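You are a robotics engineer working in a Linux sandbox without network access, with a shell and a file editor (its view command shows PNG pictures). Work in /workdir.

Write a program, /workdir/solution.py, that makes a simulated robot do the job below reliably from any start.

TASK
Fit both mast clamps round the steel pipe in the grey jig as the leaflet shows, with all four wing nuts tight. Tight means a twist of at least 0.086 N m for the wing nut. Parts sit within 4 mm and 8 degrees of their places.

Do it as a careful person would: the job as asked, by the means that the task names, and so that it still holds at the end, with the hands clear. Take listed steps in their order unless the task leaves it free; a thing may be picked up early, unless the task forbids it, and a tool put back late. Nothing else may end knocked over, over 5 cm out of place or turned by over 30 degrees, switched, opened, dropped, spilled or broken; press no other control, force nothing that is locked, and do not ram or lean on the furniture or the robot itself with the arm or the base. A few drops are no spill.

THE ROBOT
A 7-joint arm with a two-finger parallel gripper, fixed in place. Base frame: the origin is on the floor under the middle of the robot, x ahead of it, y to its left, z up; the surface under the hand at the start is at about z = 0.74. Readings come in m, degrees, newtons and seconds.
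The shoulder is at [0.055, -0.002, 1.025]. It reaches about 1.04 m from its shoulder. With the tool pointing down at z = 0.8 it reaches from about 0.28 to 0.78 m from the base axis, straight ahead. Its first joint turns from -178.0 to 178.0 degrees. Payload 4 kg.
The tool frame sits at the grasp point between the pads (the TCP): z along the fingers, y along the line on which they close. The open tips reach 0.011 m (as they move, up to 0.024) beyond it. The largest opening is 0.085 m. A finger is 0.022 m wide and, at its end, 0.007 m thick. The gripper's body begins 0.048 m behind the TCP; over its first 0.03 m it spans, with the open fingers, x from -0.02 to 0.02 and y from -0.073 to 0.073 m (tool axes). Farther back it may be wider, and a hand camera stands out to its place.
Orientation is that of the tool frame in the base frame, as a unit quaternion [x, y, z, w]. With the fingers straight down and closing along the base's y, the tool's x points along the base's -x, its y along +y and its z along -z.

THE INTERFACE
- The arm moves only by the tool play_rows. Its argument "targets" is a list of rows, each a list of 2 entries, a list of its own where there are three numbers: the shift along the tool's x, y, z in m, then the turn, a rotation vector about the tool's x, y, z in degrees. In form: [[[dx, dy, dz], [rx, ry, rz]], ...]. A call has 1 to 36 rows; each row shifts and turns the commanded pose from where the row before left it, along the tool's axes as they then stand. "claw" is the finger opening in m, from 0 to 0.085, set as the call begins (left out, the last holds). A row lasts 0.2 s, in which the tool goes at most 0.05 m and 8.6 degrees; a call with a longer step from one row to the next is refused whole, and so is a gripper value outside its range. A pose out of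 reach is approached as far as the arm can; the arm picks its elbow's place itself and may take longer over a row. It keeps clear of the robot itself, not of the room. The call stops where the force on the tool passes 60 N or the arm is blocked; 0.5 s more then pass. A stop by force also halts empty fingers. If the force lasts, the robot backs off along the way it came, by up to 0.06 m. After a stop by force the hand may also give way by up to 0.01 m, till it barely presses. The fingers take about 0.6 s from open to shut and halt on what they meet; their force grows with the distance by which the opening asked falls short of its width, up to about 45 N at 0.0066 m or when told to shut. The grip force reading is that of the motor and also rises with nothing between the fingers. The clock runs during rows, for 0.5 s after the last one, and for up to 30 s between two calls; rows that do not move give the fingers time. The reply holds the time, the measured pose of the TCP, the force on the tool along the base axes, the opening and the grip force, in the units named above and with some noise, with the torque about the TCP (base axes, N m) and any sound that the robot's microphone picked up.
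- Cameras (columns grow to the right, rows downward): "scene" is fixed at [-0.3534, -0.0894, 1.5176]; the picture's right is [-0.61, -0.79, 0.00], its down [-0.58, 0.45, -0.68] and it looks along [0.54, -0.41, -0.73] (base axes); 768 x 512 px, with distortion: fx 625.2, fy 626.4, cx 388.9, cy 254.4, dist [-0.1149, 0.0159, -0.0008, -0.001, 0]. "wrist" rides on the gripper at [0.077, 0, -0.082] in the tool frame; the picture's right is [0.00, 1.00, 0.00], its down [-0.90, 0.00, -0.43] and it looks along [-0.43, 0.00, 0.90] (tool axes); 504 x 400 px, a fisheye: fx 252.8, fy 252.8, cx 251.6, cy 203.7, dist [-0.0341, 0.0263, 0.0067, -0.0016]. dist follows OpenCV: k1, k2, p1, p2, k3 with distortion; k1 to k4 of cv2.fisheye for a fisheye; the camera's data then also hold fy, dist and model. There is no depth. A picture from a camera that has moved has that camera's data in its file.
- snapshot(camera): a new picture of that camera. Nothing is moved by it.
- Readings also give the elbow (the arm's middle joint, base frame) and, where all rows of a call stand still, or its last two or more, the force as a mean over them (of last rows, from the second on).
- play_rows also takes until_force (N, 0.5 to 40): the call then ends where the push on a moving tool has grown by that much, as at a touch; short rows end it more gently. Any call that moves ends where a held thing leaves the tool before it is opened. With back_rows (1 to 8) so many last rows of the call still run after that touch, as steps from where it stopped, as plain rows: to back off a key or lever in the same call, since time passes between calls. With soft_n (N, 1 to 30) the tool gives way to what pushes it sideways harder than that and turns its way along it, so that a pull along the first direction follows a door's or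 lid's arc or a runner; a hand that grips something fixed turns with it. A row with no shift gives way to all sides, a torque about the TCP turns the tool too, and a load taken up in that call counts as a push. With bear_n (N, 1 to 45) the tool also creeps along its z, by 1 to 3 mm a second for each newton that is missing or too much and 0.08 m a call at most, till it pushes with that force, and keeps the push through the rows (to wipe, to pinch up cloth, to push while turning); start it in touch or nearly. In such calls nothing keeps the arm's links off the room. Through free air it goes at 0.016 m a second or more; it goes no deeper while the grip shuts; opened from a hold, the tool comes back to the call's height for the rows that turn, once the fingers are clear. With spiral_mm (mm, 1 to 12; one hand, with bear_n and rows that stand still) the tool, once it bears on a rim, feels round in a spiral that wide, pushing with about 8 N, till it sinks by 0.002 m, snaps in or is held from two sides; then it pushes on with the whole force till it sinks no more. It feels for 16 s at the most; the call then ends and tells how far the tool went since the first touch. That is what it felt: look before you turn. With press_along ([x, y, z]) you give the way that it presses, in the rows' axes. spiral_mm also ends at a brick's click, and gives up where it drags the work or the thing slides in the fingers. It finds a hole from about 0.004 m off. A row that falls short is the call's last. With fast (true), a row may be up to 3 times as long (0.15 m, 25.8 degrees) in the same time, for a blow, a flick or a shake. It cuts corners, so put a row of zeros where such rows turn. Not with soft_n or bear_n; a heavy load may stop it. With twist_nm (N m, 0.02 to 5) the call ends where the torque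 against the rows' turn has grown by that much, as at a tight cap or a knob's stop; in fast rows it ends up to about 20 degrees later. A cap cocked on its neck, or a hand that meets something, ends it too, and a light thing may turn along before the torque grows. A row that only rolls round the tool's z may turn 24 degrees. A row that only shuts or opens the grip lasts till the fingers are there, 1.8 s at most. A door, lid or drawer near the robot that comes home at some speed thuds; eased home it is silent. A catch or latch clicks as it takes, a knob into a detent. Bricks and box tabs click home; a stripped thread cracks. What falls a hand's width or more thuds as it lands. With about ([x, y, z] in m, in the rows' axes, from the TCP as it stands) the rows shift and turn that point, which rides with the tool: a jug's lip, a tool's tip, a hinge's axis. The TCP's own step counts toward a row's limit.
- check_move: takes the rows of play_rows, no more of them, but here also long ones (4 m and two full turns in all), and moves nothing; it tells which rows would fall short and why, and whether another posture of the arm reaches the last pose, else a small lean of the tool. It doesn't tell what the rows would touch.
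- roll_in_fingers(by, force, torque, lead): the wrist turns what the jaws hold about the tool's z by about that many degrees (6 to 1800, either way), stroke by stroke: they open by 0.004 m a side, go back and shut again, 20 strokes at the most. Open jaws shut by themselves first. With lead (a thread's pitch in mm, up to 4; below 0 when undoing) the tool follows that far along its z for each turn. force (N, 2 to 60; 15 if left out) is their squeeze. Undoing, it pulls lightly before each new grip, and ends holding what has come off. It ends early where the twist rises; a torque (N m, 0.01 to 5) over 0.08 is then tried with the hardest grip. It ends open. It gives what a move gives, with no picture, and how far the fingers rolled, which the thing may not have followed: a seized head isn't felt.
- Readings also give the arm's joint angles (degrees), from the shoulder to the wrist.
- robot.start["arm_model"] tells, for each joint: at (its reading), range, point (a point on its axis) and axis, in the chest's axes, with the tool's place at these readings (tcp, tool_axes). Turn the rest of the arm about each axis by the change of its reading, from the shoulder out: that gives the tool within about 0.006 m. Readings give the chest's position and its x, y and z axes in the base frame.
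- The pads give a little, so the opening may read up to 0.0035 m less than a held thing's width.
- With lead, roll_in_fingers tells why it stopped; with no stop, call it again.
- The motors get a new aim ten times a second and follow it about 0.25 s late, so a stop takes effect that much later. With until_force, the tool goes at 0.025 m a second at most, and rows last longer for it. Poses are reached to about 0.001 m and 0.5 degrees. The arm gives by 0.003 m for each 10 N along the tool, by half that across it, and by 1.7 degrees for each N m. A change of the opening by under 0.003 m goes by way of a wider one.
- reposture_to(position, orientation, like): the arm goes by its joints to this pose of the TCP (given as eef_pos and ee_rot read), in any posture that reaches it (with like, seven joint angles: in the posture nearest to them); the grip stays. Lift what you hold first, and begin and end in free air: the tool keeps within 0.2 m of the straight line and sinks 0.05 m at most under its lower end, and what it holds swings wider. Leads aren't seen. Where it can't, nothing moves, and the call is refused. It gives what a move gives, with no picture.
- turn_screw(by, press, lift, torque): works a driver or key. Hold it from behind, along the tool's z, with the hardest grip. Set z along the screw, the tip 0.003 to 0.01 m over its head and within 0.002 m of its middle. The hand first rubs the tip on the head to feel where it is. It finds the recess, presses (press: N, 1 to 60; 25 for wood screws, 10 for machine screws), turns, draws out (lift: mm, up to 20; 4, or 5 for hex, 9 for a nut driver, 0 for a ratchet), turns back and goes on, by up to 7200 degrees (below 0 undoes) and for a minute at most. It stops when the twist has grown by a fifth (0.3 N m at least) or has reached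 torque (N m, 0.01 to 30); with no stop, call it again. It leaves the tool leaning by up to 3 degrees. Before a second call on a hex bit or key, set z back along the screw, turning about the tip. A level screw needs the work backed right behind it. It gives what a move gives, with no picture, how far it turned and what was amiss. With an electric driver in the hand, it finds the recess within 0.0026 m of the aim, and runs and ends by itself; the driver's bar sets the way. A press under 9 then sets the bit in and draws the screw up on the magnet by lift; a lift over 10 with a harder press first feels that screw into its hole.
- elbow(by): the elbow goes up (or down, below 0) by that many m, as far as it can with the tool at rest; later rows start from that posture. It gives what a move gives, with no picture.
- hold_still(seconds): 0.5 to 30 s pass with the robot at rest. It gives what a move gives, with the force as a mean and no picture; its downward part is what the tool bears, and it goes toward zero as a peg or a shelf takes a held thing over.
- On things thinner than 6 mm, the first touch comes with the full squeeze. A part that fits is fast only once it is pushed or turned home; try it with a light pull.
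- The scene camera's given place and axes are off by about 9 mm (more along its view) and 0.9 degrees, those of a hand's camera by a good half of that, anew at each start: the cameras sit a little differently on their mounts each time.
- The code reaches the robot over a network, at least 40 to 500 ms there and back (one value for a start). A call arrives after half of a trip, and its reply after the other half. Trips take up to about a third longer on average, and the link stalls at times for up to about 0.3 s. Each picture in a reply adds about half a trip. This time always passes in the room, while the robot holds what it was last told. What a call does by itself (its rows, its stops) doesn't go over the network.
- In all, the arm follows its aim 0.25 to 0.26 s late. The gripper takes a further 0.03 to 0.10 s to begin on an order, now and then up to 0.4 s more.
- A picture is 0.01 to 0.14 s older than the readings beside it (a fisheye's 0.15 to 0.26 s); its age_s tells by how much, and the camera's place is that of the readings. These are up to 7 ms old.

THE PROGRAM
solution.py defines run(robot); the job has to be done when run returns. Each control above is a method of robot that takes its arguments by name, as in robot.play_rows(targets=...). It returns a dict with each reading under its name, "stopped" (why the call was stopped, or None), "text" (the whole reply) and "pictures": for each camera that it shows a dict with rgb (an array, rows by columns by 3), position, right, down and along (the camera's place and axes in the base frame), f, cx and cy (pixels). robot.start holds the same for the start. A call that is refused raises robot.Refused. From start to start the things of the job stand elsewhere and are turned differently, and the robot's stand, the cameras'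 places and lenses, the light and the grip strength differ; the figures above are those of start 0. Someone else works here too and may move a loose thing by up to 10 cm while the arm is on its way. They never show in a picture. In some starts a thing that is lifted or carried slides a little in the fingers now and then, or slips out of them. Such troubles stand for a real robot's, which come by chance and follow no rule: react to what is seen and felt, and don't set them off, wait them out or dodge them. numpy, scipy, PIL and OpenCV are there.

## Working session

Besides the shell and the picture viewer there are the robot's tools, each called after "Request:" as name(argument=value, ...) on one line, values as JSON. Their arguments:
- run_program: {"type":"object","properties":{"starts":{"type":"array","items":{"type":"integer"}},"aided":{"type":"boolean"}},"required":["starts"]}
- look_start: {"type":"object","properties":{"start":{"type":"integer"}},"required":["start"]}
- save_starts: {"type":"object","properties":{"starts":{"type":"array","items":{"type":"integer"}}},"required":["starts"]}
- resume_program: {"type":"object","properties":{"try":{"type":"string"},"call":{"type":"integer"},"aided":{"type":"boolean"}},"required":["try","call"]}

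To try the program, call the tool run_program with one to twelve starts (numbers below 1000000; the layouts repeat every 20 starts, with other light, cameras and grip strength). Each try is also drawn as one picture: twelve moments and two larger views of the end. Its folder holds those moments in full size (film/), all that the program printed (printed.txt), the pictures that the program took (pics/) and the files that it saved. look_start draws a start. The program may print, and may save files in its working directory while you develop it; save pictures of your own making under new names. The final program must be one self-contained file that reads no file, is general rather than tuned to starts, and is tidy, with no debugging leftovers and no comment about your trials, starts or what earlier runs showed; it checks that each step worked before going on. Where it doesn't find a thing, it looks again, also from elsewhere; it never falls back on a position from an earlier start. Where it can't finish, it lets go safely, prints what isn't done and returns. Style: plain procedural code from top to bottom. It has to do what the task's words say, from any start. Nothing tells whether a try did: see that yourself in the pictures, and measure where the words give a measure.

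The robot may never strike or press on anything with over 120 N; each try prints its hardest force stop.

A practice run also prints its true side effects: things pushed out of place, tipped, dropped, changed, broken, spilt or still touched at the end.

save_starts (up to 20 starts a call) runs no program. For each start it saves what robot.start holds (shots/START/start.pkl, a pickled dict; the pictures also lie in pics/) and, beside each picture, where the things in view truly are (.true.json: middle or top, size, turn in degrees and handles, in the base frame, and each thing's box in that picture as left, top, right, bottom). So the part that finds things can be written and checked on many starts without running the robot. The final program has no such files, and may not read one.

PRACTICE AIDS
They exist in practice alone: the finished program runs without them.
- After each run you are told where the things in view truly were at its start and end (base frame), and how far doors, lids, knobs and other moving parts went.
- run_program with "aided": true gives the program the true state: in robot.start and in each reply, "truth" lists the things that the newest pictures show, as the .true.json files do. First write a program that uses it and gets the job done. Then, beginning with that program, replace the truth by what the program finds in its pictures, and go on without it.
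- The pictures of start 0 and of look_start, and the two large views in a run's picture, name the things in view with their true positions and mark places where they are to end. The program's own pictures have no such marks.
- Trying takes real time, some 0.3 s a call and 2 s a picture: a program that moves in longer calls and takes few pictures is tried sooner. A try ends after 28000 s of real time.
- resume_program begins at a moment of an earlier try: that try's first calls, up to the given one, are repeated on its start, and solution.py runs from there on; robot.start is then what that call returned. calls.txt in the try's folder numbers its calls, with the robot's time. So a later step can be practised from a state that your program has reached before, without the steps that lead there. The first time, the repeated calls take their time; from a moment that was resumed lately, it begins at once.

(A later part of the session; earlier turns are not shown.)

```bash
cd /workdir && sed -n 700,1250p /tmp/final_check.py
```

```text
    ring = 3
    half = int(np.abs(points[:, :2]).max() / cell) + ring + 2
    patch = np.zeros((2 * half + 1, 2 * half + 1), np.uint8)
    patch[tuple(np.round(points[:, 1::-1] / cell).astype(int).T + half)] = 1
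    patch = cv2.morphologyEx(patch, cv2.MORPH_CLOSE, np.ones((3, 3), np.uint8))
    around = cv2.dilate(patch, np.ones((2 * ring + 1, 2 * ring + 1), np.uint8)) - patch
    return (patch / patch.sum() - around / around.sum()).astype(np.float32)


def ground(points):
    """The height of what the trays and the jig's plate offer to stand on under these points."""
    height = np.full(len(points), S.table)
    for item in S.things:
        x, y, _ = np.abs((points - item.p) @ item.R).T
        if item.kind in TRAY_HALF:
            height[(x < TRAY_HALF[item.kind][0]) & (y < TRAY_HALF[item.kind][1])] = S.table + TRAY_FLOOR
        if item.kind == "jig":
            height[(x < 0.11) & (y < 0.055)] = S.table + PLATE_TOP
    return height


def guesses(views, images, kind, lie, centre, half, count):
    """The likeliest poses of a thing that lies this way, judged by its colour alone."""
    _, cell, period, _ = LOOKS[kind]
    points = SOLID[kind] @ lie.T
    height = max(0, -points[:, 2].min())
    seen_at = {"bolt": 0.016, "pipe": 0.026, "saddle": 0.018, "nut": 0.011}.get(kind, 0.008)
    grid = table_grid(centre, half, cell, S.table + seen_at)
    plan, _ = mosaic(views, images, grid)
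    yaws = np.arange(0, period, 6 if cell > 0.003 else 12)
    if kind == "leaflet":
        yaws = S.middle - 90 + np.arange(-48, 49, 4)
    patterns = [leaflet_pattern(yaw, cell) if kind == "leaflet" else footprint(points @ spin(yaw * UP).T, cell)
                for yaw in yaws]
    scores = np.array([cv2.filter2D(plan, -1, pattern, borderType=cv2.BORDER_CONSTANT) for pattern in patterns])
    best = scores.max(0) * (np.linalg.norm((grid - S.shoulder)[..., :2], axis=2) < 1.05)
    peaks = np.argwhere((best == ndimage.maximum_filter(best, 11)) & (best > 0.12))
    found = []
    for row, column in sorted(peaks, key=lambda at: -best[tuple(at)])[:count]:
        p = grid[row, column].copy()
        p[2] = ground(p[None])[0] + height if kind in COUNTS else S.table
        found.append(thing(kind, p, spin(yaws[scores[:, row, column].argmax()] * UP) @ lie))
    return found


def sharpen(views, item):
    """From a rough pose of a thing to the one where its edges match best."""
    across, yaws, heights, freedom = {
        "leaflet": (np.arange(-0.04, 0.041, 0.005)[:, None] * X, (-3, 0, 3), [0], loose(0.02, 0, 4)),
        "nut": (None, range(-90, 90, 15), (0, 0.003), loose(0.004, 0.002, 10, 2 if item.R[2, 2] > 0.7 else 8)),
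        "saddle": (None, (-6, 0, 6), (0, 0.005), loose(0.005, 0.005, 8, 8)),
        "bolt": (None, (-6, 0, 6), (0, 0.005, 0.01), loose(0.005, 0.004, 8, 2)),
        "pipe": (None, (0,), (0, 0.003), loose(0.008, 0.003, 6, 1))}.get(item.kind, (None, (0,), [0], loose(0.01, 0, 5)))
    steps = np.arange(-0.006, 0.0061, 0.002)
    if across is None:
        shifts = np.array(list(product(steps, steps, heights)))
    else:
        shifts = np.vstack([(across + 3 * step * Y) @ item.R.T for step in steps])
    trials = []
    for yaw in yaws:
        trial = thing(item.kind, item.p, spin(yaw * UP) @ item.R)
        scores = agreement(views, trial, shifts, 2.0)
        trial.p, trial.score = trial.p + shifts[scores.argmax()], scores.max()
        trials.append(trial)
    reaches = (3, 2, 1.5, 1.5) if item.kind in ("nut", "bolt") else (8, 6, 4, 3, 2, 1.5)
    trials = [fit_edges(views, trial, freedom, reaches) for trial in sorted(trials, key=lambda t: -t.score)[:2]]
    best = max(trials, key=lambda t: t.score)
    if item.kind == "pipe":
        shifts = np.arange(-0.04, 0.0401, 0.001)[:, None] * best.R[:, 0]
        best.p = best.p + shifts[agreement(views, best, shifts, edges=pipe_ends()).argmax()]
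        fit_edges(views, best, loose(0.002, 0.002, 2, 1), (2, 1.5, 1.5))
    return best


def fill(views, images, item):
    """How much of a thing's body shows its colour in the views."""
    pixels = [project(view, body(item)) for view in views]
    seen = np.array([pick_pixels(view.free, at, cv2.INTER_NEAREST) for view, at in zip(views, pixels)])
    return (seen * np.array([pick_pixels(image, at) for image, at in zip(images, pixels)])).sum() / (seen.sum() + 20)


def best_views(views, p, count=3):
    """The views that show a place from nearest by."""
    def merit(view):
        around = p + 0.015 * np.array([X, -X, Y, -Y])
        return pick_pixels(view.free, project(view, around), cv2.INTER_NEAREST).mean() / np.linalg.norm(eye(view) - p)
    ranked = sorted(views, key=merit, reverse=True)[:count]
    return [view for view in ranked if merit(view) >= 0.6 * merit(ranked[0])]


def find(views, kind, count=1, centre=None, half=None, besides=(), fallen=False, hints=()):
    """Up to count things of a kind that the views show round a place, other than those besides."""
    colour, _, _, least = LOOKS[kind]
    if centre is None:
        centre, half = S.shoulder + 0.5 * heading(S.middle), 0.75
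    for view in views:
        view.image = stuff(view, colour) * (1 - covered(view, besides))
    rough = [(hint, 1.0) for hint in hints]
    for index, lie in enumerate(RESTS.get(kind, [np.eye(3)])[:FALLS.get(kind, 1) if fallen else 1]):
        rough += [(guess, 0.88 if index else 1.0)
                  for guess in guesses(views, [view.image for view in views], kind, lie, centre, half, 2 * count + 2)]
    trials = []
    for guess, likelihood in rough:
        near = best_views(views, guess.p, 4 if kind == "leaflet" else 3)
        item = sharpen(near, guess)
        item.merit = likelihood * item.score * np.sqrt(fill(near, [view.image for view in near], item))
        trials.append(item)
    found = []
    for item in sorted(trials, key=lambda t: -t.merit):
        apart = {"nut": 0.012, "bolt": 0.03, "saddle": 0.025}.get(kind, 0.1)
        if item.merit > least and all(np.linalg.norm(middle(item) - middle(other)) > apart for other in found):
            found.append(item)
    return found[:count]


def tumbled(views, kind, centre, besides):
    """A brass part that lies near a place in no usual way, such as across the jig; in a list.
    Its shape is drawn onto the patch of its colour from many poses, and its edges decide among them."""
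    brass = [stuff(view, "brass") > 0.5 for view in views]
    patches = [(image * without(view, besides).free).astype(np.uint8) for view, image in zip(views, brass)]
    space = np.vstack([table_grid(centre, 0.12, 0.003, S.table + z).reshape(-1, 3) for z in np.arange(0.005, 0.11, 0.003)])
    for view, patch in zip(views, patches):
        space = space[np.hstack([pick_pixels(patch, project(view, part), cv2.INTER_NEAREST)
                                 for part in np.array_split(space, len(space) // 30000 + 1) if len(part)] + [[]]) > 0]
    if len(space) < 15:
        return []
    shape = SOLID[kind][::len(SOLID[kind]) // 150] - SOLID[kind].mean(0)
    size, tree = np.linalg.norm(shape, axis=1).max(), KDTree(space)
    densest = space[tree.query_ball_point(space, size, return_length=True).argmax()]
    centre = space[tree.query_ball_point(densest, 1.5 * size)].mean(0)
    targets = []
    for view, image, patch in zip(views, brass, patches):
        pixels, reach = np.argwhere(patch)[:, ::-1], 330 * size / np.linalg.norm(centre - eye(view))
        pixels = pixels[np.linalg.norm(pixels - project(view, centre), axis=1) < reach]
        targets.append((view, ndimage.distance_transform_edt(~image & (view.free > 0)), pixels[::len(pixels) // 100 + 1]))

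    def misses(x, R):
        points = centre + x[:3] / 1000 + shape @ (spin(x[3:]) @ R).T
        parts = []
        for view, distance, pixels in targets:
            at = project(view, points)
            parts += [ndimage.map_coordinates(distance, at.T[::-1], order=1, mode="nearest"), KDTree(at).query(pixels)[0]]
        return np.concatenate(parts)

    trials = []
    for R in Rotation.create_group("I").as_matrix():
        fit = optimize.least_squares(misses, np.full(6, 0.1), args=(R,), loss="soft_l1", f_scale=4, x_scale=10, max_nfev=14)
        R = spin(fit.x[3:]) @ R
        trials.append((fit.cost, thing(kind, centre + fit.x[:3] / 1000 - R @ SOLID[kind].mean(0), R)))
    trials = [fit_edges(views, trial, loose(0.004, 0.004, 8, 8), (6, 4, 3, 2, 1.5, 1.5))
              for _, trial in sorted(trials, key=lambda t: t[0])[:20]]
    best = max(trials, key=lambda t: t.score)
    return [best] if best.score > 0.55 else []


def lodged(views):
    """The pipe where it has fallen into the jig, onto both U-bolts or tipped over one; in a list."""
    trials = []
    for x, yaw in product(np.arange(-0.075, 0.076, 0.015), (-5, 0, 5)):
        R = S.jig.R @ spin(yaw * UP) @ spin(11 * np.sign(x) * (abs(x) > 0.04) * Y)
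        trial = thing("pipe", S.jig.p + S.jig.R @ [x, 0, PIPE_AXIS], R)
        trials.append(fit_edges(views, trial, loose(0.005, 0.004, 4, 3), (8, 6, 4, 3, 2, 1.5)))
    best = max(trials, key=lambda t: t.score)
    return [best] if best.score > 0.55 else []


def middle(item):
    return body(item).mean(0)


def laid_flat(item):
    """The pose of a part, made exact if it all but rests flat on the table or in a tray."""
    if item.kind in RESTS:
        tilt = min((turn_onto(item.R @ lie[2], UP) for lie in RESTS[item.kind]), key=np.linalg.norm)
        centre = middle(item)
        flat = thing(item.kind, centre + spin(tilt) @ (item.p - centre), spin(tilt) @ item.R)
        floor = ground(body(flat))
        gap = body(flat)[:, 2].min() - floor.max()
        if np.linalg.norm(tilt) < (25 if item.kind == "nut" else 4) and np.ptp(floor) == 0 and gap < 0.003:
            return thing(item.kind, flat.p - gap * UP, flat.R)
    return item


def find_trays(views, bolts):
    """Both trays; the one that the U-bolts lie in has its y pointing from their tips to their bends."""
    trays = find(views, "tray", 2)
    for index, tray in enumerate(trays):
        held = [bolt for bolt in bolts if np.linalg.norm(middle(bolt) - tray.p) < 0.12]
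        trials = [thing("pipe tray" if held else "tray", tray.p, spin(yaw * UP) @ tray.R) for yaw in (0, 90, 180, 270)]
        if held:
            trials = [max(trials, key=lambda t: -t.R[:, 1] @ held[0].R[:, 2])]
        near = [in_red(view) for view in best_views(views, tray.p, 6)]
        trials = [fit_edges(near, trial, loose(0.005, 0, 2), (8, 6, 4, 3, 2, 1.5)) for trial in trials[:2]]
        trays[index] = max(trials, key=lambda t: t.score)
    return trays


def map_table(views):
    """Notes where the table is bare, with the distance to its edge or to cloth, and the space that cloth may fill.
    Walls may stand anywhere beyond the table and the robot's own place."""
    centre = S.shoulder + 0.5 * heading(S.middle)
    grid = table_grid(centre, 0.75, 0.01, S.table)
    images = [np.maximum.reduce([stuff(view, name) for name in ("wood", "red", "brass")]) for view in views]
    wood, seen = mosaic(views, images, grid)
    clear = ndimage.distance_transform_edt(seen & (wood > 0.5)) * 0.01
    S.bare = np.dstack([grid, clear])[clear > 0.04]
    S.top = ConvexHull(S.bare[:, :2]).equations
    S.space = ConvexHull(np.vstack([S.bare[:, :2], circle(S.shoulder, 0.42, 12)[:, :2]])).equations
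    images = [cv2.morphologyEx(stuff(view, "cloth"), cv2.MORPH_CLOSE, np.ones((15, 15), np.uint8)) for view in views]
    layers = []
    filled = np.ones(grid.shape[:2], bool)
    for z in np.arange(0.005, 0.13, 0.01):
        pixels = [project(view, grid + z * UP) for view in views]
        shown = np.array([pick_pixels(view.free, at, cv2.INTER_NEAREST) for view, at in zip(views, pixels)]) > 0
        cloth = np.array([pick_pixels(image, at) for image, at in zip(images, pixels)]) > 0.5
        filled = ndimage.binary_dilation(filled) & (cloth | ~shown).all(0) & shown.any(0)
        layers.append(grid[filled] + z * UP)
    S.cloth = np.insert(np.vstack(layers), 3, 0, axis=1)


def in_red(view):
    """The view with nothing in it but the outlines of what is red."""
    plain = SimpleNamespace(**vars(view))
    plain.colour = np.repeat(np.clip(view.colour[..., 1:2] - S.wood[1], 0.1, 0.45), 3, axis=2)
    return with_slopes(plain)


# ---------------------------------------------------------------- room for the hand

CORNERS = np.array(list(product((0, 1), repeat=3)))
BOX_MARGIN = np.array([0.0012] * 2 + [0.002] * 6 + [0.004] * 2 + [0.005] * 3 + [0.015])


def others(item):
    return [other for other in S.things if other is not item]


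def surroundings(without=None):
    """Points on everything in the way, with a fourth column: the berth that each is given."""
    bodies = [np.insert(body(item), 3, 0.007 if item.kind == "leaflet" else 0, axis=1) for item in others(without)]
    return np.vstack(bodies + [np.zeros((0, 4))])


def gaps(boxes, p, R, points, within):
    """For each box that rides with the tool, the distances to the points within reach of it, less their berth."""
    local = (R.T @ (points[:, :3] - p).T).astype(np.float32)
    low, high = boxes[:, 0, :, None] - within, boxes[:, 1, :, None] + within
    near = np.flatnonzero(((local > low.min(0)) & (local < high.max(0))).all(0))
    box, point = np.nonzero(((local[:, near] > low) & (local[:, near] < high)).all(1))
    at = local[:, near[point]].T
    outside = np.maximum(np.maximum(boxes[box, 0] - at, at - boxes[box, 1]), 0)
    return box, np.linalg.norm(outside, axis=1) - points[near[point], 3]


def room(p, R, opening, points, load=None, enough=0.03):
    """How much more room than it needs the hand has at a pose, with a load given by its box."""
    boxes, margin = hand_boxes(opening), BOX_MARGIN
    if load is not None:
        boxes, margin = np.concatenate([boxes, [load]]), np.append(margin, 0.003)
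    corners = p + (boxes[:, :1] + CORNERS * (boxes[:, 1:] - boxes[:, :1])) @ R.T
    above = corners[..., 2] - ground(corners.reshape(-1, 3)).reshape(-1, 8)
    above = np.minimum(above, inside(S.space, corners) + 0.02).min(1) - margin + 0.0007
    if above.min() < 0:
        return above.min()
    box, gap = gaps(boxes, p, R, points, enough + 0.012)
    return min((gap - margin[box]).min(initial=enough), above[2:].min(), above[:2].min() + 0.004)


def in_cloth(p, R, opening):
    """How many points of cloth the hand is in."""
    return len(gaps(hand_boxes(opening), p, R, S.cloth, 0.004)[0])


def load_box():
    if S.held is None:
        return None
    points = S.held.in_hand.p + SOLID[S.held.kind] @ S.held.in_hand.R.T
    return np.array([points.min(0), points.max(0)])


def routes(p, R):
    """Ways to a pose, the lowest and straightest first, each as a way up, a way across and a way down."""
    for height, inward in product((0.09, 0.12, 0.15, 0.19, 0.24, 0.3), (False, True)):
        ends = [(drawn_in(np.r_[at[:2], max(at[2], S.table + height)], axes), axes) for at, axes in ((S.p, S.R), (p, R))]
        stops = ends
        if inward:
            between = S.shoulder + 0.5 * heading(azimuth(S.p) + wrap(azimuth(p) - azimuth(S.p)) / 2)
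            between[2] = max(end[0][2] for end in ends)
            twist = np.clip((twist_at(S.p, S.R) + twist_at(p, R)) / 2, -150, 150)
            stops = [ends[0], (between, with_twist(between, pointing_down(0), twist)), ends[1]]
        rise = line(S.p, S.R, *ends[0]) if np.linalg.norm(ends[0][0] - S.p) > 1e-6 else []
        descent = line(*ends[1], p, R) if np.linalg.norm(ends[1][0] - p) > 1e-6 else []
        yield rise, [pose for a, b in zip(stops, stops[1:]) for pose in arc(*a, *b)], descent


def clearance(poses, opening):
    points, load = np.vstack([surroundings(S.held), S.cloth]), load_box()
    return min(room(*pose, opening, points, load) for pose in poses)


def go_over(p, R, claw):
    """Goes to a pose, up and over whatever is in the way."""
    opening = max(S.reply["opening"], claw or 0)
    wanted = min(0.02, clearance([(S.p, S.R), (p, R)], opening)) - 0.001
    best = (-np.inf, None)
    for rise, across, descent in routes(p, R):
        merit = clearance(across + descent[:-1], opening)
        merit -= 0.003 * sum(not (reachable(*pose) and posture(*pose)[5] > 12) for pose in across[2:-2])
        if merit > best[0] + 0.001:
            best = (merit, rise + across + descent)
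        if merit >= max(wanted, 0.012) or merit >= wanted and min(at[2] for at, _ in across) > S.table + 0.14:
            break
    must(follow(best[1] + [(p, R)], **({} if claw is None else {"claw": claw})))


def perch(joints):
    """An upright posture with a well bent wrist and one halfway to these joints. That way has room all along,
    and keeps low and over the table as far as it can."""
    p, _ = forward(joints)
    twist = np.clip(wrap(joints[6] + joints[4] * np.cos(np.radians(joints[5]))), -120, 120)
    options = []
    for height, reach in product((0.15, 0.22, 0.29), (0.58, 0.51, 0.44)):
        at = np.r_[(S.shoulder + reach * heading(azimuth(p)))[:2], S.table + height]
        upright = posture(at, with_twist(at, pointing_down(0), twist))
        for share in (0.5, 0.65, 0.8, 1.0):
            via = np.r_[upright[:4] + (1 - share) * (joints - upright)[:4], upright[4:] + share * (joints - upright)[4:]]
            way = [forward(between) for between in np.vstack([np.linspace(upright, via, 8), np.linspace(via, joints, 8)])]
            fall = max(at[2] - S.table + 2 * max(0, 0.06 - inside(S.top, at)) for at, _ in way)
            options.append((min(0.018, clearance(way, S.reply["opening"])) - 0.025 * fall, upright, via))
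    return max(options, key=lambda option: option[0])[1:]


def travel(p, R, claw=None):
    """Goes to a pose. Where the wrist has to pass through straight, it does so by the joints, in free air."""
    raise_elbow()
    if not well_bent(joints_now()):
        if S.p[2] < S.table + 0.09:
            move(drawn_in(S.p + 0.04 * UP, S.R), step=0.02)
        for joints in perch(joints_now())[::-1]:
            reposture(joints)
    if well_bent(posture(p, R)):
        return go_over(p, R, claw)
    above = posture(drawn_in(np.r_[p[:2], max(p[2], S.table + 0.085)], R), R)
    upright, via = perch(above)
    go_over(*forward(upright), claw)
    reposture(via)
    reposture(above)
    must(follow(line(S.p, S.R, p, R) + [(p, R)]))


# ---------------------------------------------------------------- grips

def grip(yaw, pitch, at, depth, width, spare, cost, final=False, lie=np.eye(3)):
    """A way to hold a part, as the tool's pose in the part's axes. With the part lying as lie turns it, the
    tool's x heads to yaw, the hand leans back by pitch, and the fingers reach depth below the point at."""
    R = pointing_down(yaw) @ spin(pitch * Y)
    side = np.sign(pitch)
    ahead = side * min(0.011, depth / np.tan(np.radians(2 * abs(pitch)) + 1e-6))
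    p = at - ahead * heading(yaw) - depth * UP - R @ [-0.011 * side, 0, finger_tip(width)]
    return SimpleNamespace(p=lie.T @ p, R=lie.T @ R, width=width, opening=min(0.085, width + spare),
                           shut=max(0, width - 0.01), cost=cost + abs(pitch) / 30, final=final)


def all_grips():
    grips = {kind: [] for kind in ("bolt", "pipe", "saddle", "nut")}
    for lie in RESTS["bolt"]:
        for yaw, pitch, cost in ((180, 50, 0), (180, 55, 0.3), (180, 60, 0.6), (180, 45, 0.5), (0, -40, 5), (0, -36, 5.5)):
            for inset, depth, extra in ((0.002, 0.0112, -1.5), (0.003, 0.008, 0), (0.008, 0.003, 4), (0.005, 0.003, 4.5)):
                grips["bolt"].append(grip(yaw, pitch, -inset * X, depth, 0.065, 0.015, cost + extra, True, lie))
        for yaw, pitch, depth in product((0, 180), (0, 10, -10, 20, -20, 35), (0.006, 0.003)):
            grips["bolt"].append(grip(yaw, pitch, -0.0385 * X, depth, 0.065, 0.015, 2 * (depth < 0.005), False, lie))
    for yaw, pitch, rolled in product((0, 180), (0, 12, -12, 25, -25, 38), range(-45, 46, 15)):
        grips["pipe"].append(grip(yaw, pitch, 0 * X, 0.0135, 0.048, 0.024, abs(rolled) / 60, True, spin(rolled * X)))
    for yaw, pitch in product((0, 180), (0, 12, -12, 24, -24, 36, -36, 48)):
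        if abs(pitch) < 30:
            grips["saddle"].append(grip(yaw, pitch, 0 * X, 0.007 if pitch == 0 else 0.0085, 0.028, 0.017, 0, True))
        for along in (0, 0.018, -0.018):
            grips["saddle"].append(grip(yaw, pitch, along * X, 0.012, 0.028, 0.014, 1 + 30 * abs(along)))
        grips["saddle"].append(grip(yaw + 90, pitch, 0 * X, 0.012, 0.082, 0.003, 4))
        for askew in (0, 12, -12, 24, -24):
            for spare in (0.016, 0.007):
                grips["nut"].append(grip(yaw + askew, pitch, 0.007 * UP, 0.005, 0.0155, spare,
                                         abs(askew) / 20 + (spare < 0.01), pitch == 0))
        for end, depth in product((1, -1), (0.007, 0.004, 0.002)):
            grips["nut"].append(grip(yaw, pitch, np.array([end * (0.0195 if pitch == 0 else 0.016), 0, 0.0165]),
                                     depth, 0.003, 0.009, 3 - 200 * depth))
        grips["nut"].append(grip(yaw + 90, pitch, 0.015 * UP, 0.007, 0.038, 0.012, 3.5))
    for yaw, pitch, lie in product((0, 180), (0, 20, -20, 36, -36, 45, -45, 54, -54), RESTS["saddle"][1:4]):
        low, high = (extreme(SOLID["saddle"] @ lie.T, axis=0) for extreme in (np.min, np.max))
        at = np.array([np.copysign(0.025, pitch * heading(yaw)[0]), (low[1] + high[1]) / 2, high[2]])
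        grips["saddle"].append(grip(yaw, pitch, at, 0.014, high[1] - low[1], 0.016, 1, False, lie))
        grips["saddle"].append(grip(yaw + 90, pitch, at * [0, 1, 1], 0.014, 0.082, 0.003, 4, False, lie))
    return grips


GRIPS = all_grips()


def tool_pose(item, hold):
    return item.p + item.R @ hold.p, item.R @ hold.R


def effort(item, hold, points):
    """What it costs to have the hand round a part this way; infinite where it cannot be done."""
    p, R = tool_pose(item, hold)
    if R[2, 2] > -0.45 or not reachable(p, R):
        return np.inf
    spare = 0.004
    for back, opening in ((0, hold.opening), (0, hold.width), (0.025, hold.opening)):
        spare = room(p - back * R[:, 2], R, opening, points, enough=spare)
        if spare <= 0:
            return np.inf
    *_, elbow, _, bend, twist = posture(p, R)
    return (400 * (0.004 - spare) + min(8, 0.3 * in_cloth(p, R, hold.opening)) + (1 + R[2, 2])
            + max(0, 30 - elbow) / 20 + max(0, abs(twist) - 100) / 80 + max(0, bend - 100, 20 - abs(bend)) / 20)


def free_spots(item, count=2):
    """Places on the bare table, within easy reach, with nothing near."""
    spots = S.bare
    points = np.vstack([surroundings(item), S.cloth])
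    clear = np.minimum(KDTree(points[:, :2]).query(spots[:, :2])[0], spots[:, 3])
    reach = np.linalg.norm((spots[:, :3] - S.shoulder)[:, :2], axis=1)
    aside = np.linalg.norm(spots[:, :3] - S.jig.p, axis=1) + np.linalg.norm(spots[:, :3] - item.p, axis=1)
    merit = np.minimum(clear, 0.09) - 0.2 * abs(reach - 0.55) - 0.03 * aside
    merit[clear < 0.05] = -1
    found = []
    while len(found) < count and merit.max() > -1:
        found.append(spots[merit.argmax(), :3])
        merit[np.linalg.norm(spots[:, :3] - found[-1], axis=1) < 0.08] = -1
    return found


def resting(kind, spot, lie):
    """The poses in which a part lies this way round a spot on the table."""
    poses = []
    for yaw in range(0, 360, 45):
        pose = thing(kind, spot - (SOLID[kind] @ lie.T)[:, 2].min() * UP, spin((azimuth(spot) + yaw) * UP) @ lie)
        pose.p[:2] += (spot - middle(pose))[:2]
        poses.append(pose)
    return poses


def stages(item):
    """Poses in which a part may be put down to be taken anew."""
    poses = []
    rails = [tray for tray in S.things if tray.kind == "pipe tray" and item.kind == "bolt"]
    for tray, side, yaw, flip in product(rails, (1, -1), (90, 78, 102), (0, 180)):
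        R = tray.R @ spin(yaw * UP) @ spin(90 * Y) @ spin(flip * UP)
        pose = thing("bolt", tray.p + tray.R @ [side * 0.05, 0.0475, RAIL_TOP + ROD] + 0.0385 * R[:, 2], R)
        if all(KDTree(body(other)).query(body(pose))[0].min() > 0.004 for other in others(item) if other is not tray):
            poses.append(pose)
    lies = RESTS.get(item.kind, [np.eye(3)])
    for spot, lie in product(free_spots(item), lies[:1] if item.R[2, 2] > 0.7 else lies):
        poses += resting(item.kind, spot, lie)
    return poses


def makeshift(item):
    """A grip that just pinches a part as it lies, and nothing else, and a place with more room to take it to; or None."""
    flat, points = laid_flat(item), surroundings(item)
    shape = SOLID[item.kind] @ flat.R.T
    centre = shape.mean(0)
    deepest = min(0.008, middle(flat)[2] - ground(middle(flat)[None])[0] - 0.0008)
    depths = (deepest, 0.002) if deepest > 0.005 else (deepest,)
    options = [(np.inf, None)]
    for yaw, pitch, along, depth in product(range(0, 360, 15), (0, 15, -15, 30, -30, 45, -45), (0, 0.006, -0.006), depths):
        across = (shape - centre) @ heading(yaw - 90)
        width = np.ptp(across)
        if width < 0.08:
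            at = centre + (across.max() + across.min()) / 2 * heading(yaw - 90) + along * heading(yaw)
            hold = grip(yaw, pitch, at, depth, width, 0.008, 60 * width + 300 * abs(along) + 5 * (depth < deepest), lie=flat.R)
            hold.shut = 0
            between = np.array([[[-0.011, -width / 2, -0.01], [0.011, width / 2, finger_tip(width)]]])
            if not len(gaps(between, *tool_pose(flat, hold), points, 0.0005)[0]):
                failed = sum(np.linalg.norm(hold.R - snag.R) < 0.6 for snag in item.snags)
                options.append((hold.cost + 3 * failed + effort(flat, hold, points), hold))
    cost, hold = min(options, key=lambda option: option[0])
    poses = [pose for spot in free_spots(item, 1) for pose in resting(item.kind, spot, flat.R)]
    if cost == np.inf or not poses:
        return None
    return hold, min(poses, key=lambda pose: effort(pose, hold, points)), False


def best_chain(item, goals):
    """The first grip of the cheapest chain of grips that ends at a goal, and where it takes the part; or None."""
    grips, points = GRIPS[item.kind], surroundings(item)

    def efforts(poses):
        return np.array([[effort(pose, hold, points) for hold in grips] for pose in poses]).reshape(-1, len(grips))

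    own = np.array([hold.cost + 3 * sum(hold is snag for snag in item.snags) for hold in grips])
    here = own + efforts([laid_flat(item)])[0]
    there = np.where([hold.final for hold in grips], efforts(goals) if goals else [[0]], np.inf)
    poses, onward = list(goals) or [None], there
    if (here + there).min() > 4 and here.min() < np.inf:
        poses += stages(item)
        staged = efforts(poses[len(there):])
        for _ in range(3):
            finish = (own + staged + onward.min(0)).min(1, keepdims=True)
            onward = np.vstack([there, 3 + staged + finish])
    pose, best = np.unravel_index((here + onward).argmin(), onward.shape)
    if here[best] + onward[pose, best] == np.inf:
        return None
    return grips[best], poses[pose], pose < len(there)


def toppled(item):
    return item.kind == "nut" and item.R[2, 2] < 0.7


def choose(item, goals):
    """The next grip on a part, where to take it with that, and whether that is one of the goals."""
    choice = makeshift(item) if len(item.snags) % 3 == 2 or toppled(item) else None
    return choice or best_chain(item, goals) or makeshift(item) or (None, None, False)


def fitted(*place):
    """The part that sits in a place of the assembly, or None."""
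    return next((item for item in S.things if item.place == place), None)


def goals_for(kind, station):
    """All the poses in which a part sits right in the jig; the station, 1 or -1, names the clamp."""
    jig = S.jig
    if kind == "pipe":
        return [thing(kind, jig.p + PIPE_AXIS * UP, jig.R @ spin(yaw * UP) @ spin(rolled * X))
                for yaw, rolled in product((0, 180), range(-45, 46, 15))]
    height, yaws = {"bolt": (BOLT_TIPS, (0, 180)), "saddle": (SADDLE_TOP, (90, -90))}[kind]
    p = jig.p + jig.R @ [station * POST_X, 0, height]
    if kind == "saddle":
        p[:2] = fitted("bolt", station).p[:2]
    return [thing(kind, p, jig.R @ spin(yaw * UP)) for yaw in yaws]


# ---------------------------------------------------------------- looking round

CAMERA = np.array([0.077, 0.0, -0.082])
COUNTS = {"pipe": 1, "saddle": 2, "bolt": 2, "nut": 4}
# Rounds of pictures from high up: the headings from the middle of the work place, and how far out the hand is.
SWEEPS = (((-40, -13, 13, 40), 0.47), ((-60, -30, 0, 30, 60), 0.4), ((-50, -25, 0, 25, 50), 0.56))


def of_kind(kind):
    return [item for item in S.things if item.kind == kind]


def lookalikes(kind, without=None):
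    """The known things that could be mistaken for one of this kind."""
    return [item for item in others(without) if item.kind == "leaflet" or LOOKS[item.kind][0] == LOOKS[kind][0]]
```

```bash
cd /workdir && sed -n 1250,1660p /tmp/final_check.py
```

```text
def overview(offsets, reach=0.47):
    """Pictures from high up, at these headings from the middle of the work place."""
    views = []
    for offset in sorted(offsets, reverse=wrap(azimuth(S.p) - S.middle) > 0):
        a = S.middle + offset
        p = S.shoulder + reach * heading(a)
        p[2] = S.table + 0.28
        travel(p, pointing_down(a, 35 if reach > 0.45 else 15, a + 180), claw=0.085)
        views.append(look())
    return views


def viewpoint(target, distance, twist, lean, toward):
    """The pose from which the camera has a place in full view, or None if the hand cannot be there."""
    a = azimuth(target)
    R = pointing_down(a + twist, lean, a + toward)
    p = target - R @ (CAMERA + distance * unit(np.array([-0.15, 0, 1])))
    p[2] = max(p[2], S.table + 0.075)
    near = drawn_in(p, R)
    if np.linalg.norm(near - p) < 0.06 and reachable(near, R) and well_bent(posture(near, R)):
        if clearance([(near, R)], 0.085) > 0.012:
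            return near, R
    return None


def look_at(target, distance=0.17, avoid=None):
    """A picture of a place from as steeply above as can be. With avoid, from elsewhere than that view."""
    options = []
    for twist, lean, further in product(range(-120, 121, 30), (0, 10, 20, 30, 40), (0, 0.04, 0.09)):
        cost = abs(twist - twist_at(S.p, S.R)) / 100 + lean / 15 + 40 * further
        options.append((cost, distance + further, twist, lean, 180))
        options += [(cost + 0.3, distance + further, twist, lean, toward) for toward in (110, -110, 0) if lean]
    for _, *option in sorted(options):
        pose = viewpoint(target, *option)
        if pose is None:
            continue
        sight = unit(target - pose[0] - pose[1] @ CAMERA)
        if avoid is None or sight @ unit(target - eye(avoid)) < np.cos(np.radians(19)):
            travel(*pose, claw=None if S.held else 0.085)
            return look()
    raise Setback("no place to look from")


def look_twice(target, distance=0.17):
    first = look_at(target, distance)
    return [first, look_at(target, distance, first)]


def calibrate():
    """Finds the jig exactly, and with it how the camera really sits on the hand."""
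    views, mount = [], S.mount
    stands = ((-150, 0, 0, 0.2), (-60, 25, -60, 0.21), (-60, 25, 180, 0.18), (30, 0, 0, 0.16),
              (30, 30, 90, 0.22), (120, 25, 120, 0.18), (150, 0, 0, 0.24), (150, 25, -90, 0.22))
    for twist, lean, toward, distance in stands:
        for share, further in product((1, 0.6, 0.3), (0, 0.05)):
            pose = viewpoint(S.jig.p + PLATE_TOP * UP, distance + further, twist * share, lean, toward)
            if pose is not None:
                travel(*pose)
                views.append(look())
                break
    fit_edges(views, S.jig, loose(0.01, 0.01, 3), (16, 10, 6, 4, 3, 2, 1.5, 1.5), mount=np.array([0.005] * 3 + [0.01] * 3))
    if len(views) < 4 or S.jig.score < 0.6:
        S.mount = mount
        raise Setback("the jig does not show clearly")
    if S.jig.R[:, 0] @ heading(azimuth(S.jig.p)) < 0:  # x points to the farther clamp, which is fitted first
        S.jig.R = S.jig.R @ spin(180 * UP)
    S.calibrated, S.table = True, S.jig.p[2]
    return views


def survey():
    """Finds the jig, the parts and what stands round them."""
    S.things, S.cloth, views = [], np.zeros((0, 4)), []
    for sweep in SWEEPS:
        views += overview(*sweep)
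        learn_wood(views)
        leaflet = find(views, "leaflet")
        jig = find(views, "jig", besides=leaflet)
        if leaflet and jig:
            break
    if not jig:
        raise Setback("the jig was not found")
    S.jig, S.things = jig[0], leaflet + jig
    map_table(views)
    views = [mask_hand(view) for view in views + calibrate()]
    map_table(views)
    leaflet = find(views, "leaflet") or leaflet
    S.things = leaflet + jig + find(views, "tray", 2)
    for kind, count in COUNTS.items():
        S.things += find(views, kind, count, besides=lookalikes(kind))
    S.things = [item for item in S.things if item.kind != "tray"] + find_trays(views, of_kind("bolt"))


def on_saddle(views, saddle, without_nut=None):
    """The stray nut that stands on a fitted saddle, in a list; an empty one if there is none."""
    views = [without(view, [nut for nut in of_kind("nut") if nut is not without_nut]) for view in views]
    trials = [sharpen(views, thing("nut", saddle.p + saddle.R @ [x, y, 0], saddle.R))
              for x, y in product(np.arange(-0.036, 0.037, 0.012), (-0.007, 0.007))]
    best = max(trials, key=lambda t: t.score)
    return [best] if best.score > 0.52 else []


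def find_near(views, kind, centre, item=None):
    """What close views show of a loose part at a place or round about, however it lies; in a list."""
    besides, hints = lookalikes(kind, item), [item] if item else []
    for half in (0.06, 0.17):
        found = find(views, kind, 1, centre, half, besides, True, hints)
        if found and found[0].merit > 0.45:
            break
    score = found[0].score if found else 0
    if score < 0.62:
        odd = lodged(views) if kind == "pipe" else tumbled(views, kind, centre, besides)
        return [trial for trial in odd if trial.score > score + 0.1] or found
    return found


def missing(kind):
    return COUNTS[kind] - len(of_kind(kind))


def search(kind):
    """Looks everywhere for the parts of a kind that are not accounted for: on the assembly first.
    What the last search took for one, and a closer look did not bear out, is passed over."""
    S.sought.add(kind)
    known = len(S.things)
    for saddle in of_kind("saddle") if kind == "nut" else []:
        if missing(kind):
            S.things += on_saddle(look_twice(saddle.p, 0.15), saddle)
    if missing(kind):
        centre = S.jig.p + 0.03 * UP
        S.things += [item for item in find_near(look_twice(centre, 0.21), kind, centre) if item.score > 0.55]
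    for sweep in SWEEPS:
        if missing(kind):
            found = find(overview(*sweep), kind, missing(kind), besides=lookalikes(kind) + S.doubted, fallen=True)
            S.things += found
    S.doubted = [] if missing(kind) else S.doubted + [copy_of(item) for item in S.things[known:]]
    for item in S.things[known:]:
        item.rank = -1


def locate(item):
    """Finds a loose part anew from close by. Returns the views that show it. A part that does not show is struck off."""
    try:
        for _ in range(3):
            centre = middle(item)
            views = look_twice(centre, 0.2 if item.kind == "pipe" else 0.16)
            found = []
            if item.kind == "nut" and centre[2] > S.table + SADDLE_TOP:
                found = on_saddle(views, min(of_kind("saddle"), key=lambda saddle: np.linalg.norm(saddle.p - centre)), item)
            found = found or find_near(views, item.kind, centre, item)
            if not found:
                break
            item.p, item.R, item.score = found[0].p, found[0].R, found[0].score
            scores = [agreement([view], item)[0] for view in views]
            if np.linalg.norm(middle(item) - centre) < 0.03 and min(scores) > 0.4:
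                S.doubted = []
                return views
        raise Setback(f"the {item.kind} is not where it was")
    except Setback:
        S.things = others(item)
        S.sought.discard(item.kind)
        raise


def jig_shows(views, jig):
    """Whether both the long and the short edges of the jig's plate are there, as far as they can be seen."""
    scores = []
    for edges in (EDGES["jig"][np.abs(EDGES["jig"][:, axis]) > 0.5] for axis in (3, 4)):
        match, seen = np.hstack([edge_match(view, *outline(view, jig, edges)[1:], 1.0) for view in views])
        scores.append((match.sum() + 3) / (seen.sum() + 6))
    return min(scores) > 0.33


def follow_jig(views, gain=0.0):
    """Brings the pose of the jig, and of all that is in it, up to date, if its edges then match better by gain.
    Tells whether it is still about where it was."""
    parts = [item for item in S.things if item.place]
    views = [without(view, parts) for view in views]
    jig = fit_edges(views, copy_of(S.jig), loose(0.003, 0, 1.5), (6, 4, 3, 2, 1.5))
    if not jig_shows(views, jig):
        views, gain = look_twice(S.jig.p, 0.24), 0.0
        found = find(views, "jig", 3, S.jig.p, 0.25, of_kind("leaflet"), hints=[S.jig])
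        jig = next((jig for jig in found if inside(S.top, jig.p) > -0.04), None)
        if jig is None:
            raise Setback("the jig does not show clearly")
        if jig.R[:, 0] @ S.jig.R[:, 0] < 0:
            jig.R = jig.R @ spin(180 * UP)
    turn, origin = jig.R @ S.jig.R.T, S.jig.p
    if agreement(views, jig)[0] > agreement(views, S.jig)[0] + gain:
        for item in parts + [S.jig]:
            item.p, item.R = jig.p + turn @ (item.p - origin), turn @ item.R
    return np.linalg.norm(S.jig.p - origin) < 0.01


def inspect(item, distance):
    """Two views of a part in the jig, by which the jig is also found anew."""
    for _ in range(3):
        views = look_twice(item.p, distance)
        if follow_jig(views):
            return views
    raise Setback("the jig does not stay in its place")


def leg_edges(length, tips=(LEG_Y * Y, -LEG_Y * Y)):
    """The ends of a U-bolt's legs."""
    return np.vstack([np.vstack([rod_sides(tip, tip - length * UP, ROD, 0.0015), circle(tip, 0.0036, 20)]) for tip in tips])


def measure_legs(views, bolt, length):
    """Finds a U-bolt that stands in the jig by as much of its legs as shows."""
    edges = leg_edges(length)
    across, along = S.jig.R[:, 1], S.jig.R[:, 0]
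    shifts = np.array([a * across + b * along for a in np.arange(-0.003, 0.0031, 0.0005) for b in (-0.0005, 0, 0.0005)])
    bolt.p = bolt.p + shifts[agreement(views, bolt, shifts, edges=edges).argmax()]
    none = np.zeros(3)
    freedom = np.array([np.r_[0.0015 * across, none], np.r_[0.0005 * along, none], np.r_[0.0005 * UP, none],
                        np.r_[none, 1.5 * along], np.r_[none, 0.4 * UP]])
    fit_edges(views, bolt, freedom, (2, 1.5, 1.5), edges)


# ---------------------------------------------------------------- taking and putting

def nudge(shift, step=0.04, **options):
    """Goes by a shift from the commanded pose."""
    return move(S.p + shift, step=step, **options)


def feel(shift, force, step=0.004):
    """Goes slowly by a shift, till something pushes back. Tells whether it did."""
    start, axes = S.p, S.R
    stopped = nudge(shift, step, until_force=force)
    must(stopped, "as much as was asked")
    if stopped:
        S.p, S.R = start + unit(shift) * ((S.p - start) @ unit(shift)), axes
    return bool(stopped)


def carried(item):
    """The pose of a held part, as the hand stands now."""
    p, R = measured()
    return thing(item.kind, p + R @ item.in_hand.p, R @ item.in_hand.R)


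def hand_for(item, goal):
    """The pose of the tool that brings a held part to a goal."""
    R = goal.R @ item.in_hand.R.T
    return goal.p - R @ item.in_hand.p, R


def gripped(hold):
    """Whether the fingers stand as wide as they should in this grip."""
    least = hold.width - 0.0035 if hold.shut else 0.0012
    return least < S.reply["opening"] < hold.width + 0.0035


def slid(item, view):
    """Where a view shows a held part to be. It is likeliest to have slid down or turned between the pads."""
    before = carried(item)
    _, y, z = view.tool.T
    pads = view.tcp + (finger_tip(view.opening) - 0.005) * z
    down = unit(y[2] * y - UP)
    aside = np.cross(y, down)
    pairs = np.array(list(product(np.arange(-0.002, 0.0101, 0.001), np.arange(-0.008, 0.0081, 0.001))))
    shifts, odds = pairs @ [down, aside], np.abs(pairs) @ [4, 12]
    trials = []
    for pitch in range(-30, 31, 3):
        trial = thing(item.kind, pads + spin(pitch * y) @ (before.p - pads), spin(pitch * y) @ before.R)
        scores = agreement([view], trial, shifts, 2.0) - odds - 0.003 * abs(pitch)
        trial.p, trial.score = trial.p + shifts[scores.argmax()], scores.max()
        trials.append(trial)
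    none = np.zeros(3)
    freedom = np.array([np.r_[0.0007 * down, none], np.r_[0.0003 * aside, none], np.r_[0.0002 * y, none],
                        np.r_[np.radians(1) * np.cross(y, before.p - pads), y]])
    trials = [max(trials, key=lambda t: t.score), before]
    return max((fit_edges([view], trial, freedom, (3, 2, 1.5)) for trial in trials), key=lambda t: t.score)


def check_hold(item):
    """Makes sure that a part is still in the hand, and notes how it has slid there. Returns a view past it."""
    view = look()
    if not gripped(item.hold):
        raise Setback(f"the {item.kind} has slipped out of the hand")
    if item.hold.shut:
        whole = mask_hand(SimpleNamespace(**vars(view)))
        best, before = slid(item, whole), carried(item)
        before.score = agreement([whole], before)[0]
        if best.score < 0.25:
            raise Setback(f"the {item.kind} is not in the hand as it should be")
        if best.score > before.score + (0.18 if item.kind == "nut" else 0.13):
            item.in_hand = thing(item.kind, (best.p - view.tcp) @ view.tool, view.tool.T @ best.R)
    return view


def grasp(item, hold, views):
    """Shuts the fingers on a part that these views show."""
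    if hold is None:
        raise Setback(f"there is no way to grip the {item.kind}")
    p, R = tool_pose(laid_flat(item), hold)
    travel(drawn_in(p - 0.045 * R[:, 2], R), R, claw=max(hold.opening, 0.05))
    view, score = look(), item.score
    fit_edges(views + [view], item, loose(0.002, 0.001, 3, 1))
    if agreement([view], item)[0] < 0.55 * score:
        raise Setback(f"the {item.kind} has moved")
    flat = laid_flat(item)
    p, R = tool_pose(flat, hold)
    gap = p[2] + finger_tip(hold.width) * R[2, 2] - 0.011 * abs(R[2, 0]) - ground(item.p[None])[0]
    if 0 < gap < 0.0015:  # a thin part that lies flat is only caught by fingers that brush what it lies on
        p = p - (gap + 0.0003) * UP
    item.snags.append(hold)
    must(rest(2, claw=hold.opening))
    settle(p - 0.022 * R[:, 2], R, 0.0012)
    if feel(0.021 * R[:, 2], 4):
        raise Setback(f"the fingers met something beside the {item.kind}")
    settle(p, R, 0.001)
    must(rest(3, claw=hold.shut))
    if not gripped(hold):
        raise Setback(f"the fingers missed the {item.kind}")
    item.snags, item.rank = item.snags[:-1] if hold.shut else [], -1
    item.hold, item.in_hand, S.held = hold, thing(item.kind, (flat.p - p) @ R, R.T @ flat.R), item


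def lift(item):
    """Lifts a part that has just been gripped. If it weighs too much, something else has come along, and all is put back."""
    p = S.p
    must(move(drawn_in(p + 0.035 * UP, S.R), step=0.015))
    if -S.reply["ft_force"][2] > (6 if item.kind == "pipe" else 3.5):
        must(move(p, step=0.01))
        release(item)
        item.snags.append(item.hold)
        raise Setback(f"something came along with the {item.kind}")


def release(item):
    """Opens the fingers and draws the hand back."""
    at = carried(item)
    item.p, item.R, S.held = at.p, at.R, None
    must(rest(3, claw=item.hold.opening))
    must(nudge(-0.03 * S.R[:, 2], 0.012), "fell short")


def lower(p, R, height, force):
    """Lowers the tool to a pose from a height, till something touches. Returns how far above the pose that is."""
    settle(p + height * UP, R)
    feel(-(height + 0.003) * UP, force)
    return measured()[0][2] - p[2]


def put_down(item, pose, slack):
    """Sets a held part down on the table or a tray, where it may touch by slack too early."""
    p, R = tool_pose(pose, item.hold)
    travel(drawn_in(p + 0.04 * UP, R), R)
    if lower(p, R, 0.03, 3) > slack:
        raise Setback(f"something is in the way of the {item.kind}")
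    release(item)


def draw_over(nut, start, way, length, yaws, leans):
    """Presses the shut finger tips on the top of a nut and draws them along. Tells whether there was room for that."""
    points = surroundings(nut)
    for lean, yaw in product(leans, yaws):
        R = pointing_down(bearing(way) + yaw, lean, bearing(way))
        p = start - finger_tip(0) * R[:, 2]
        end = p + (length + 0.004) * way - (start[2] - body(nut)[:, 2].min() - 0.004 - lean / 7000) * UP
        if all(reachable(at, R) and room(at, R, 0, points) > 0 for at in (p - 0.02 * R[:, 2], p, end)):
            break
    else:
        return False
    travel(p - 0.02 * R[:, 2], R, claw=0)
    settle(p, R, 0.0006)
    shifts = np.r_[np.zeros(4), np.arange(0.0009, length, 0.0009)]
    stopped = follow([(S.p + shift * way, S.R) for shift in shifts], bear_n=4, press_along=(-S.R[2]).tolist())
    S.p, nut.p = np.r_[S.p[:2], measured()[0][2]], nut.p + 0.6 * length * way
    must(stopped, "fell short")
    must(nudge(0.004 * way + 0.001 * UP, 0.002))
    must(nudge(-0.03 * R[:, 2], 0.01))
    return True


def roll_over(nut):
    """Rolls a toppled nut onto its foot. Tells whether there was room for that."""
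    flat = laid_flat(nut)
    foot, way = -flat.R[:, 2], unit(np.cross(flat.R[:, 0], UP))
    way = way if way @ foot >= 0 else -way
    rim = flat.p + 0.008 * ((foot @ way) * UP - foot[2] * way)
    length = 0.026 if foot[2] > 0.3 else 0.015
    return flat is not nut and draw_over(nut, rim + 0.006 * way, way, length, (0, 180), [0])


def rake_out(nut):
    """Draws a nut that lies too near the assembly to be gripped away from it. Tells whether there was room for that."""
    side = S.jig.R[:, 1] * np.sign((nut.p - S.jig.p) @ S.jig.R[:, 1])
    top = np.r_[middle(nut)[:2], body(nut)[:, 2].max()]
    ways = [spin(yaw * UP) @ side for yaw in (0, 30, -30, 60, -60, 90, -90)]
    return any(draw_over(nut, top - 0.004 * way, way, 0.028, (90, -90), (0, 12, 24, 36, 45)) for way in ways)


def back_off():
    """Gets the hand out into free air after a setback, with nothing in it that it has not lifted."""
    item = S.held
    if item and S.reply["opening"] < item.hold.shut + 0.0012:
        item.p, item.place, S.held = np.r_[carried(item).p[:2], item.p[2]], None, None
    elif item and item.place:
        S.held = None
    if not S.held:
        rest(3, claw=min(0.085, S.reply["opening"] + 0.012))
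        nudge(-0.025 * S.R[:, 2], 0.012)
    move(drawn_in(S.p + 0.03 * UP, S.R), step=0.015)
    S.p, S.R = measured()
```

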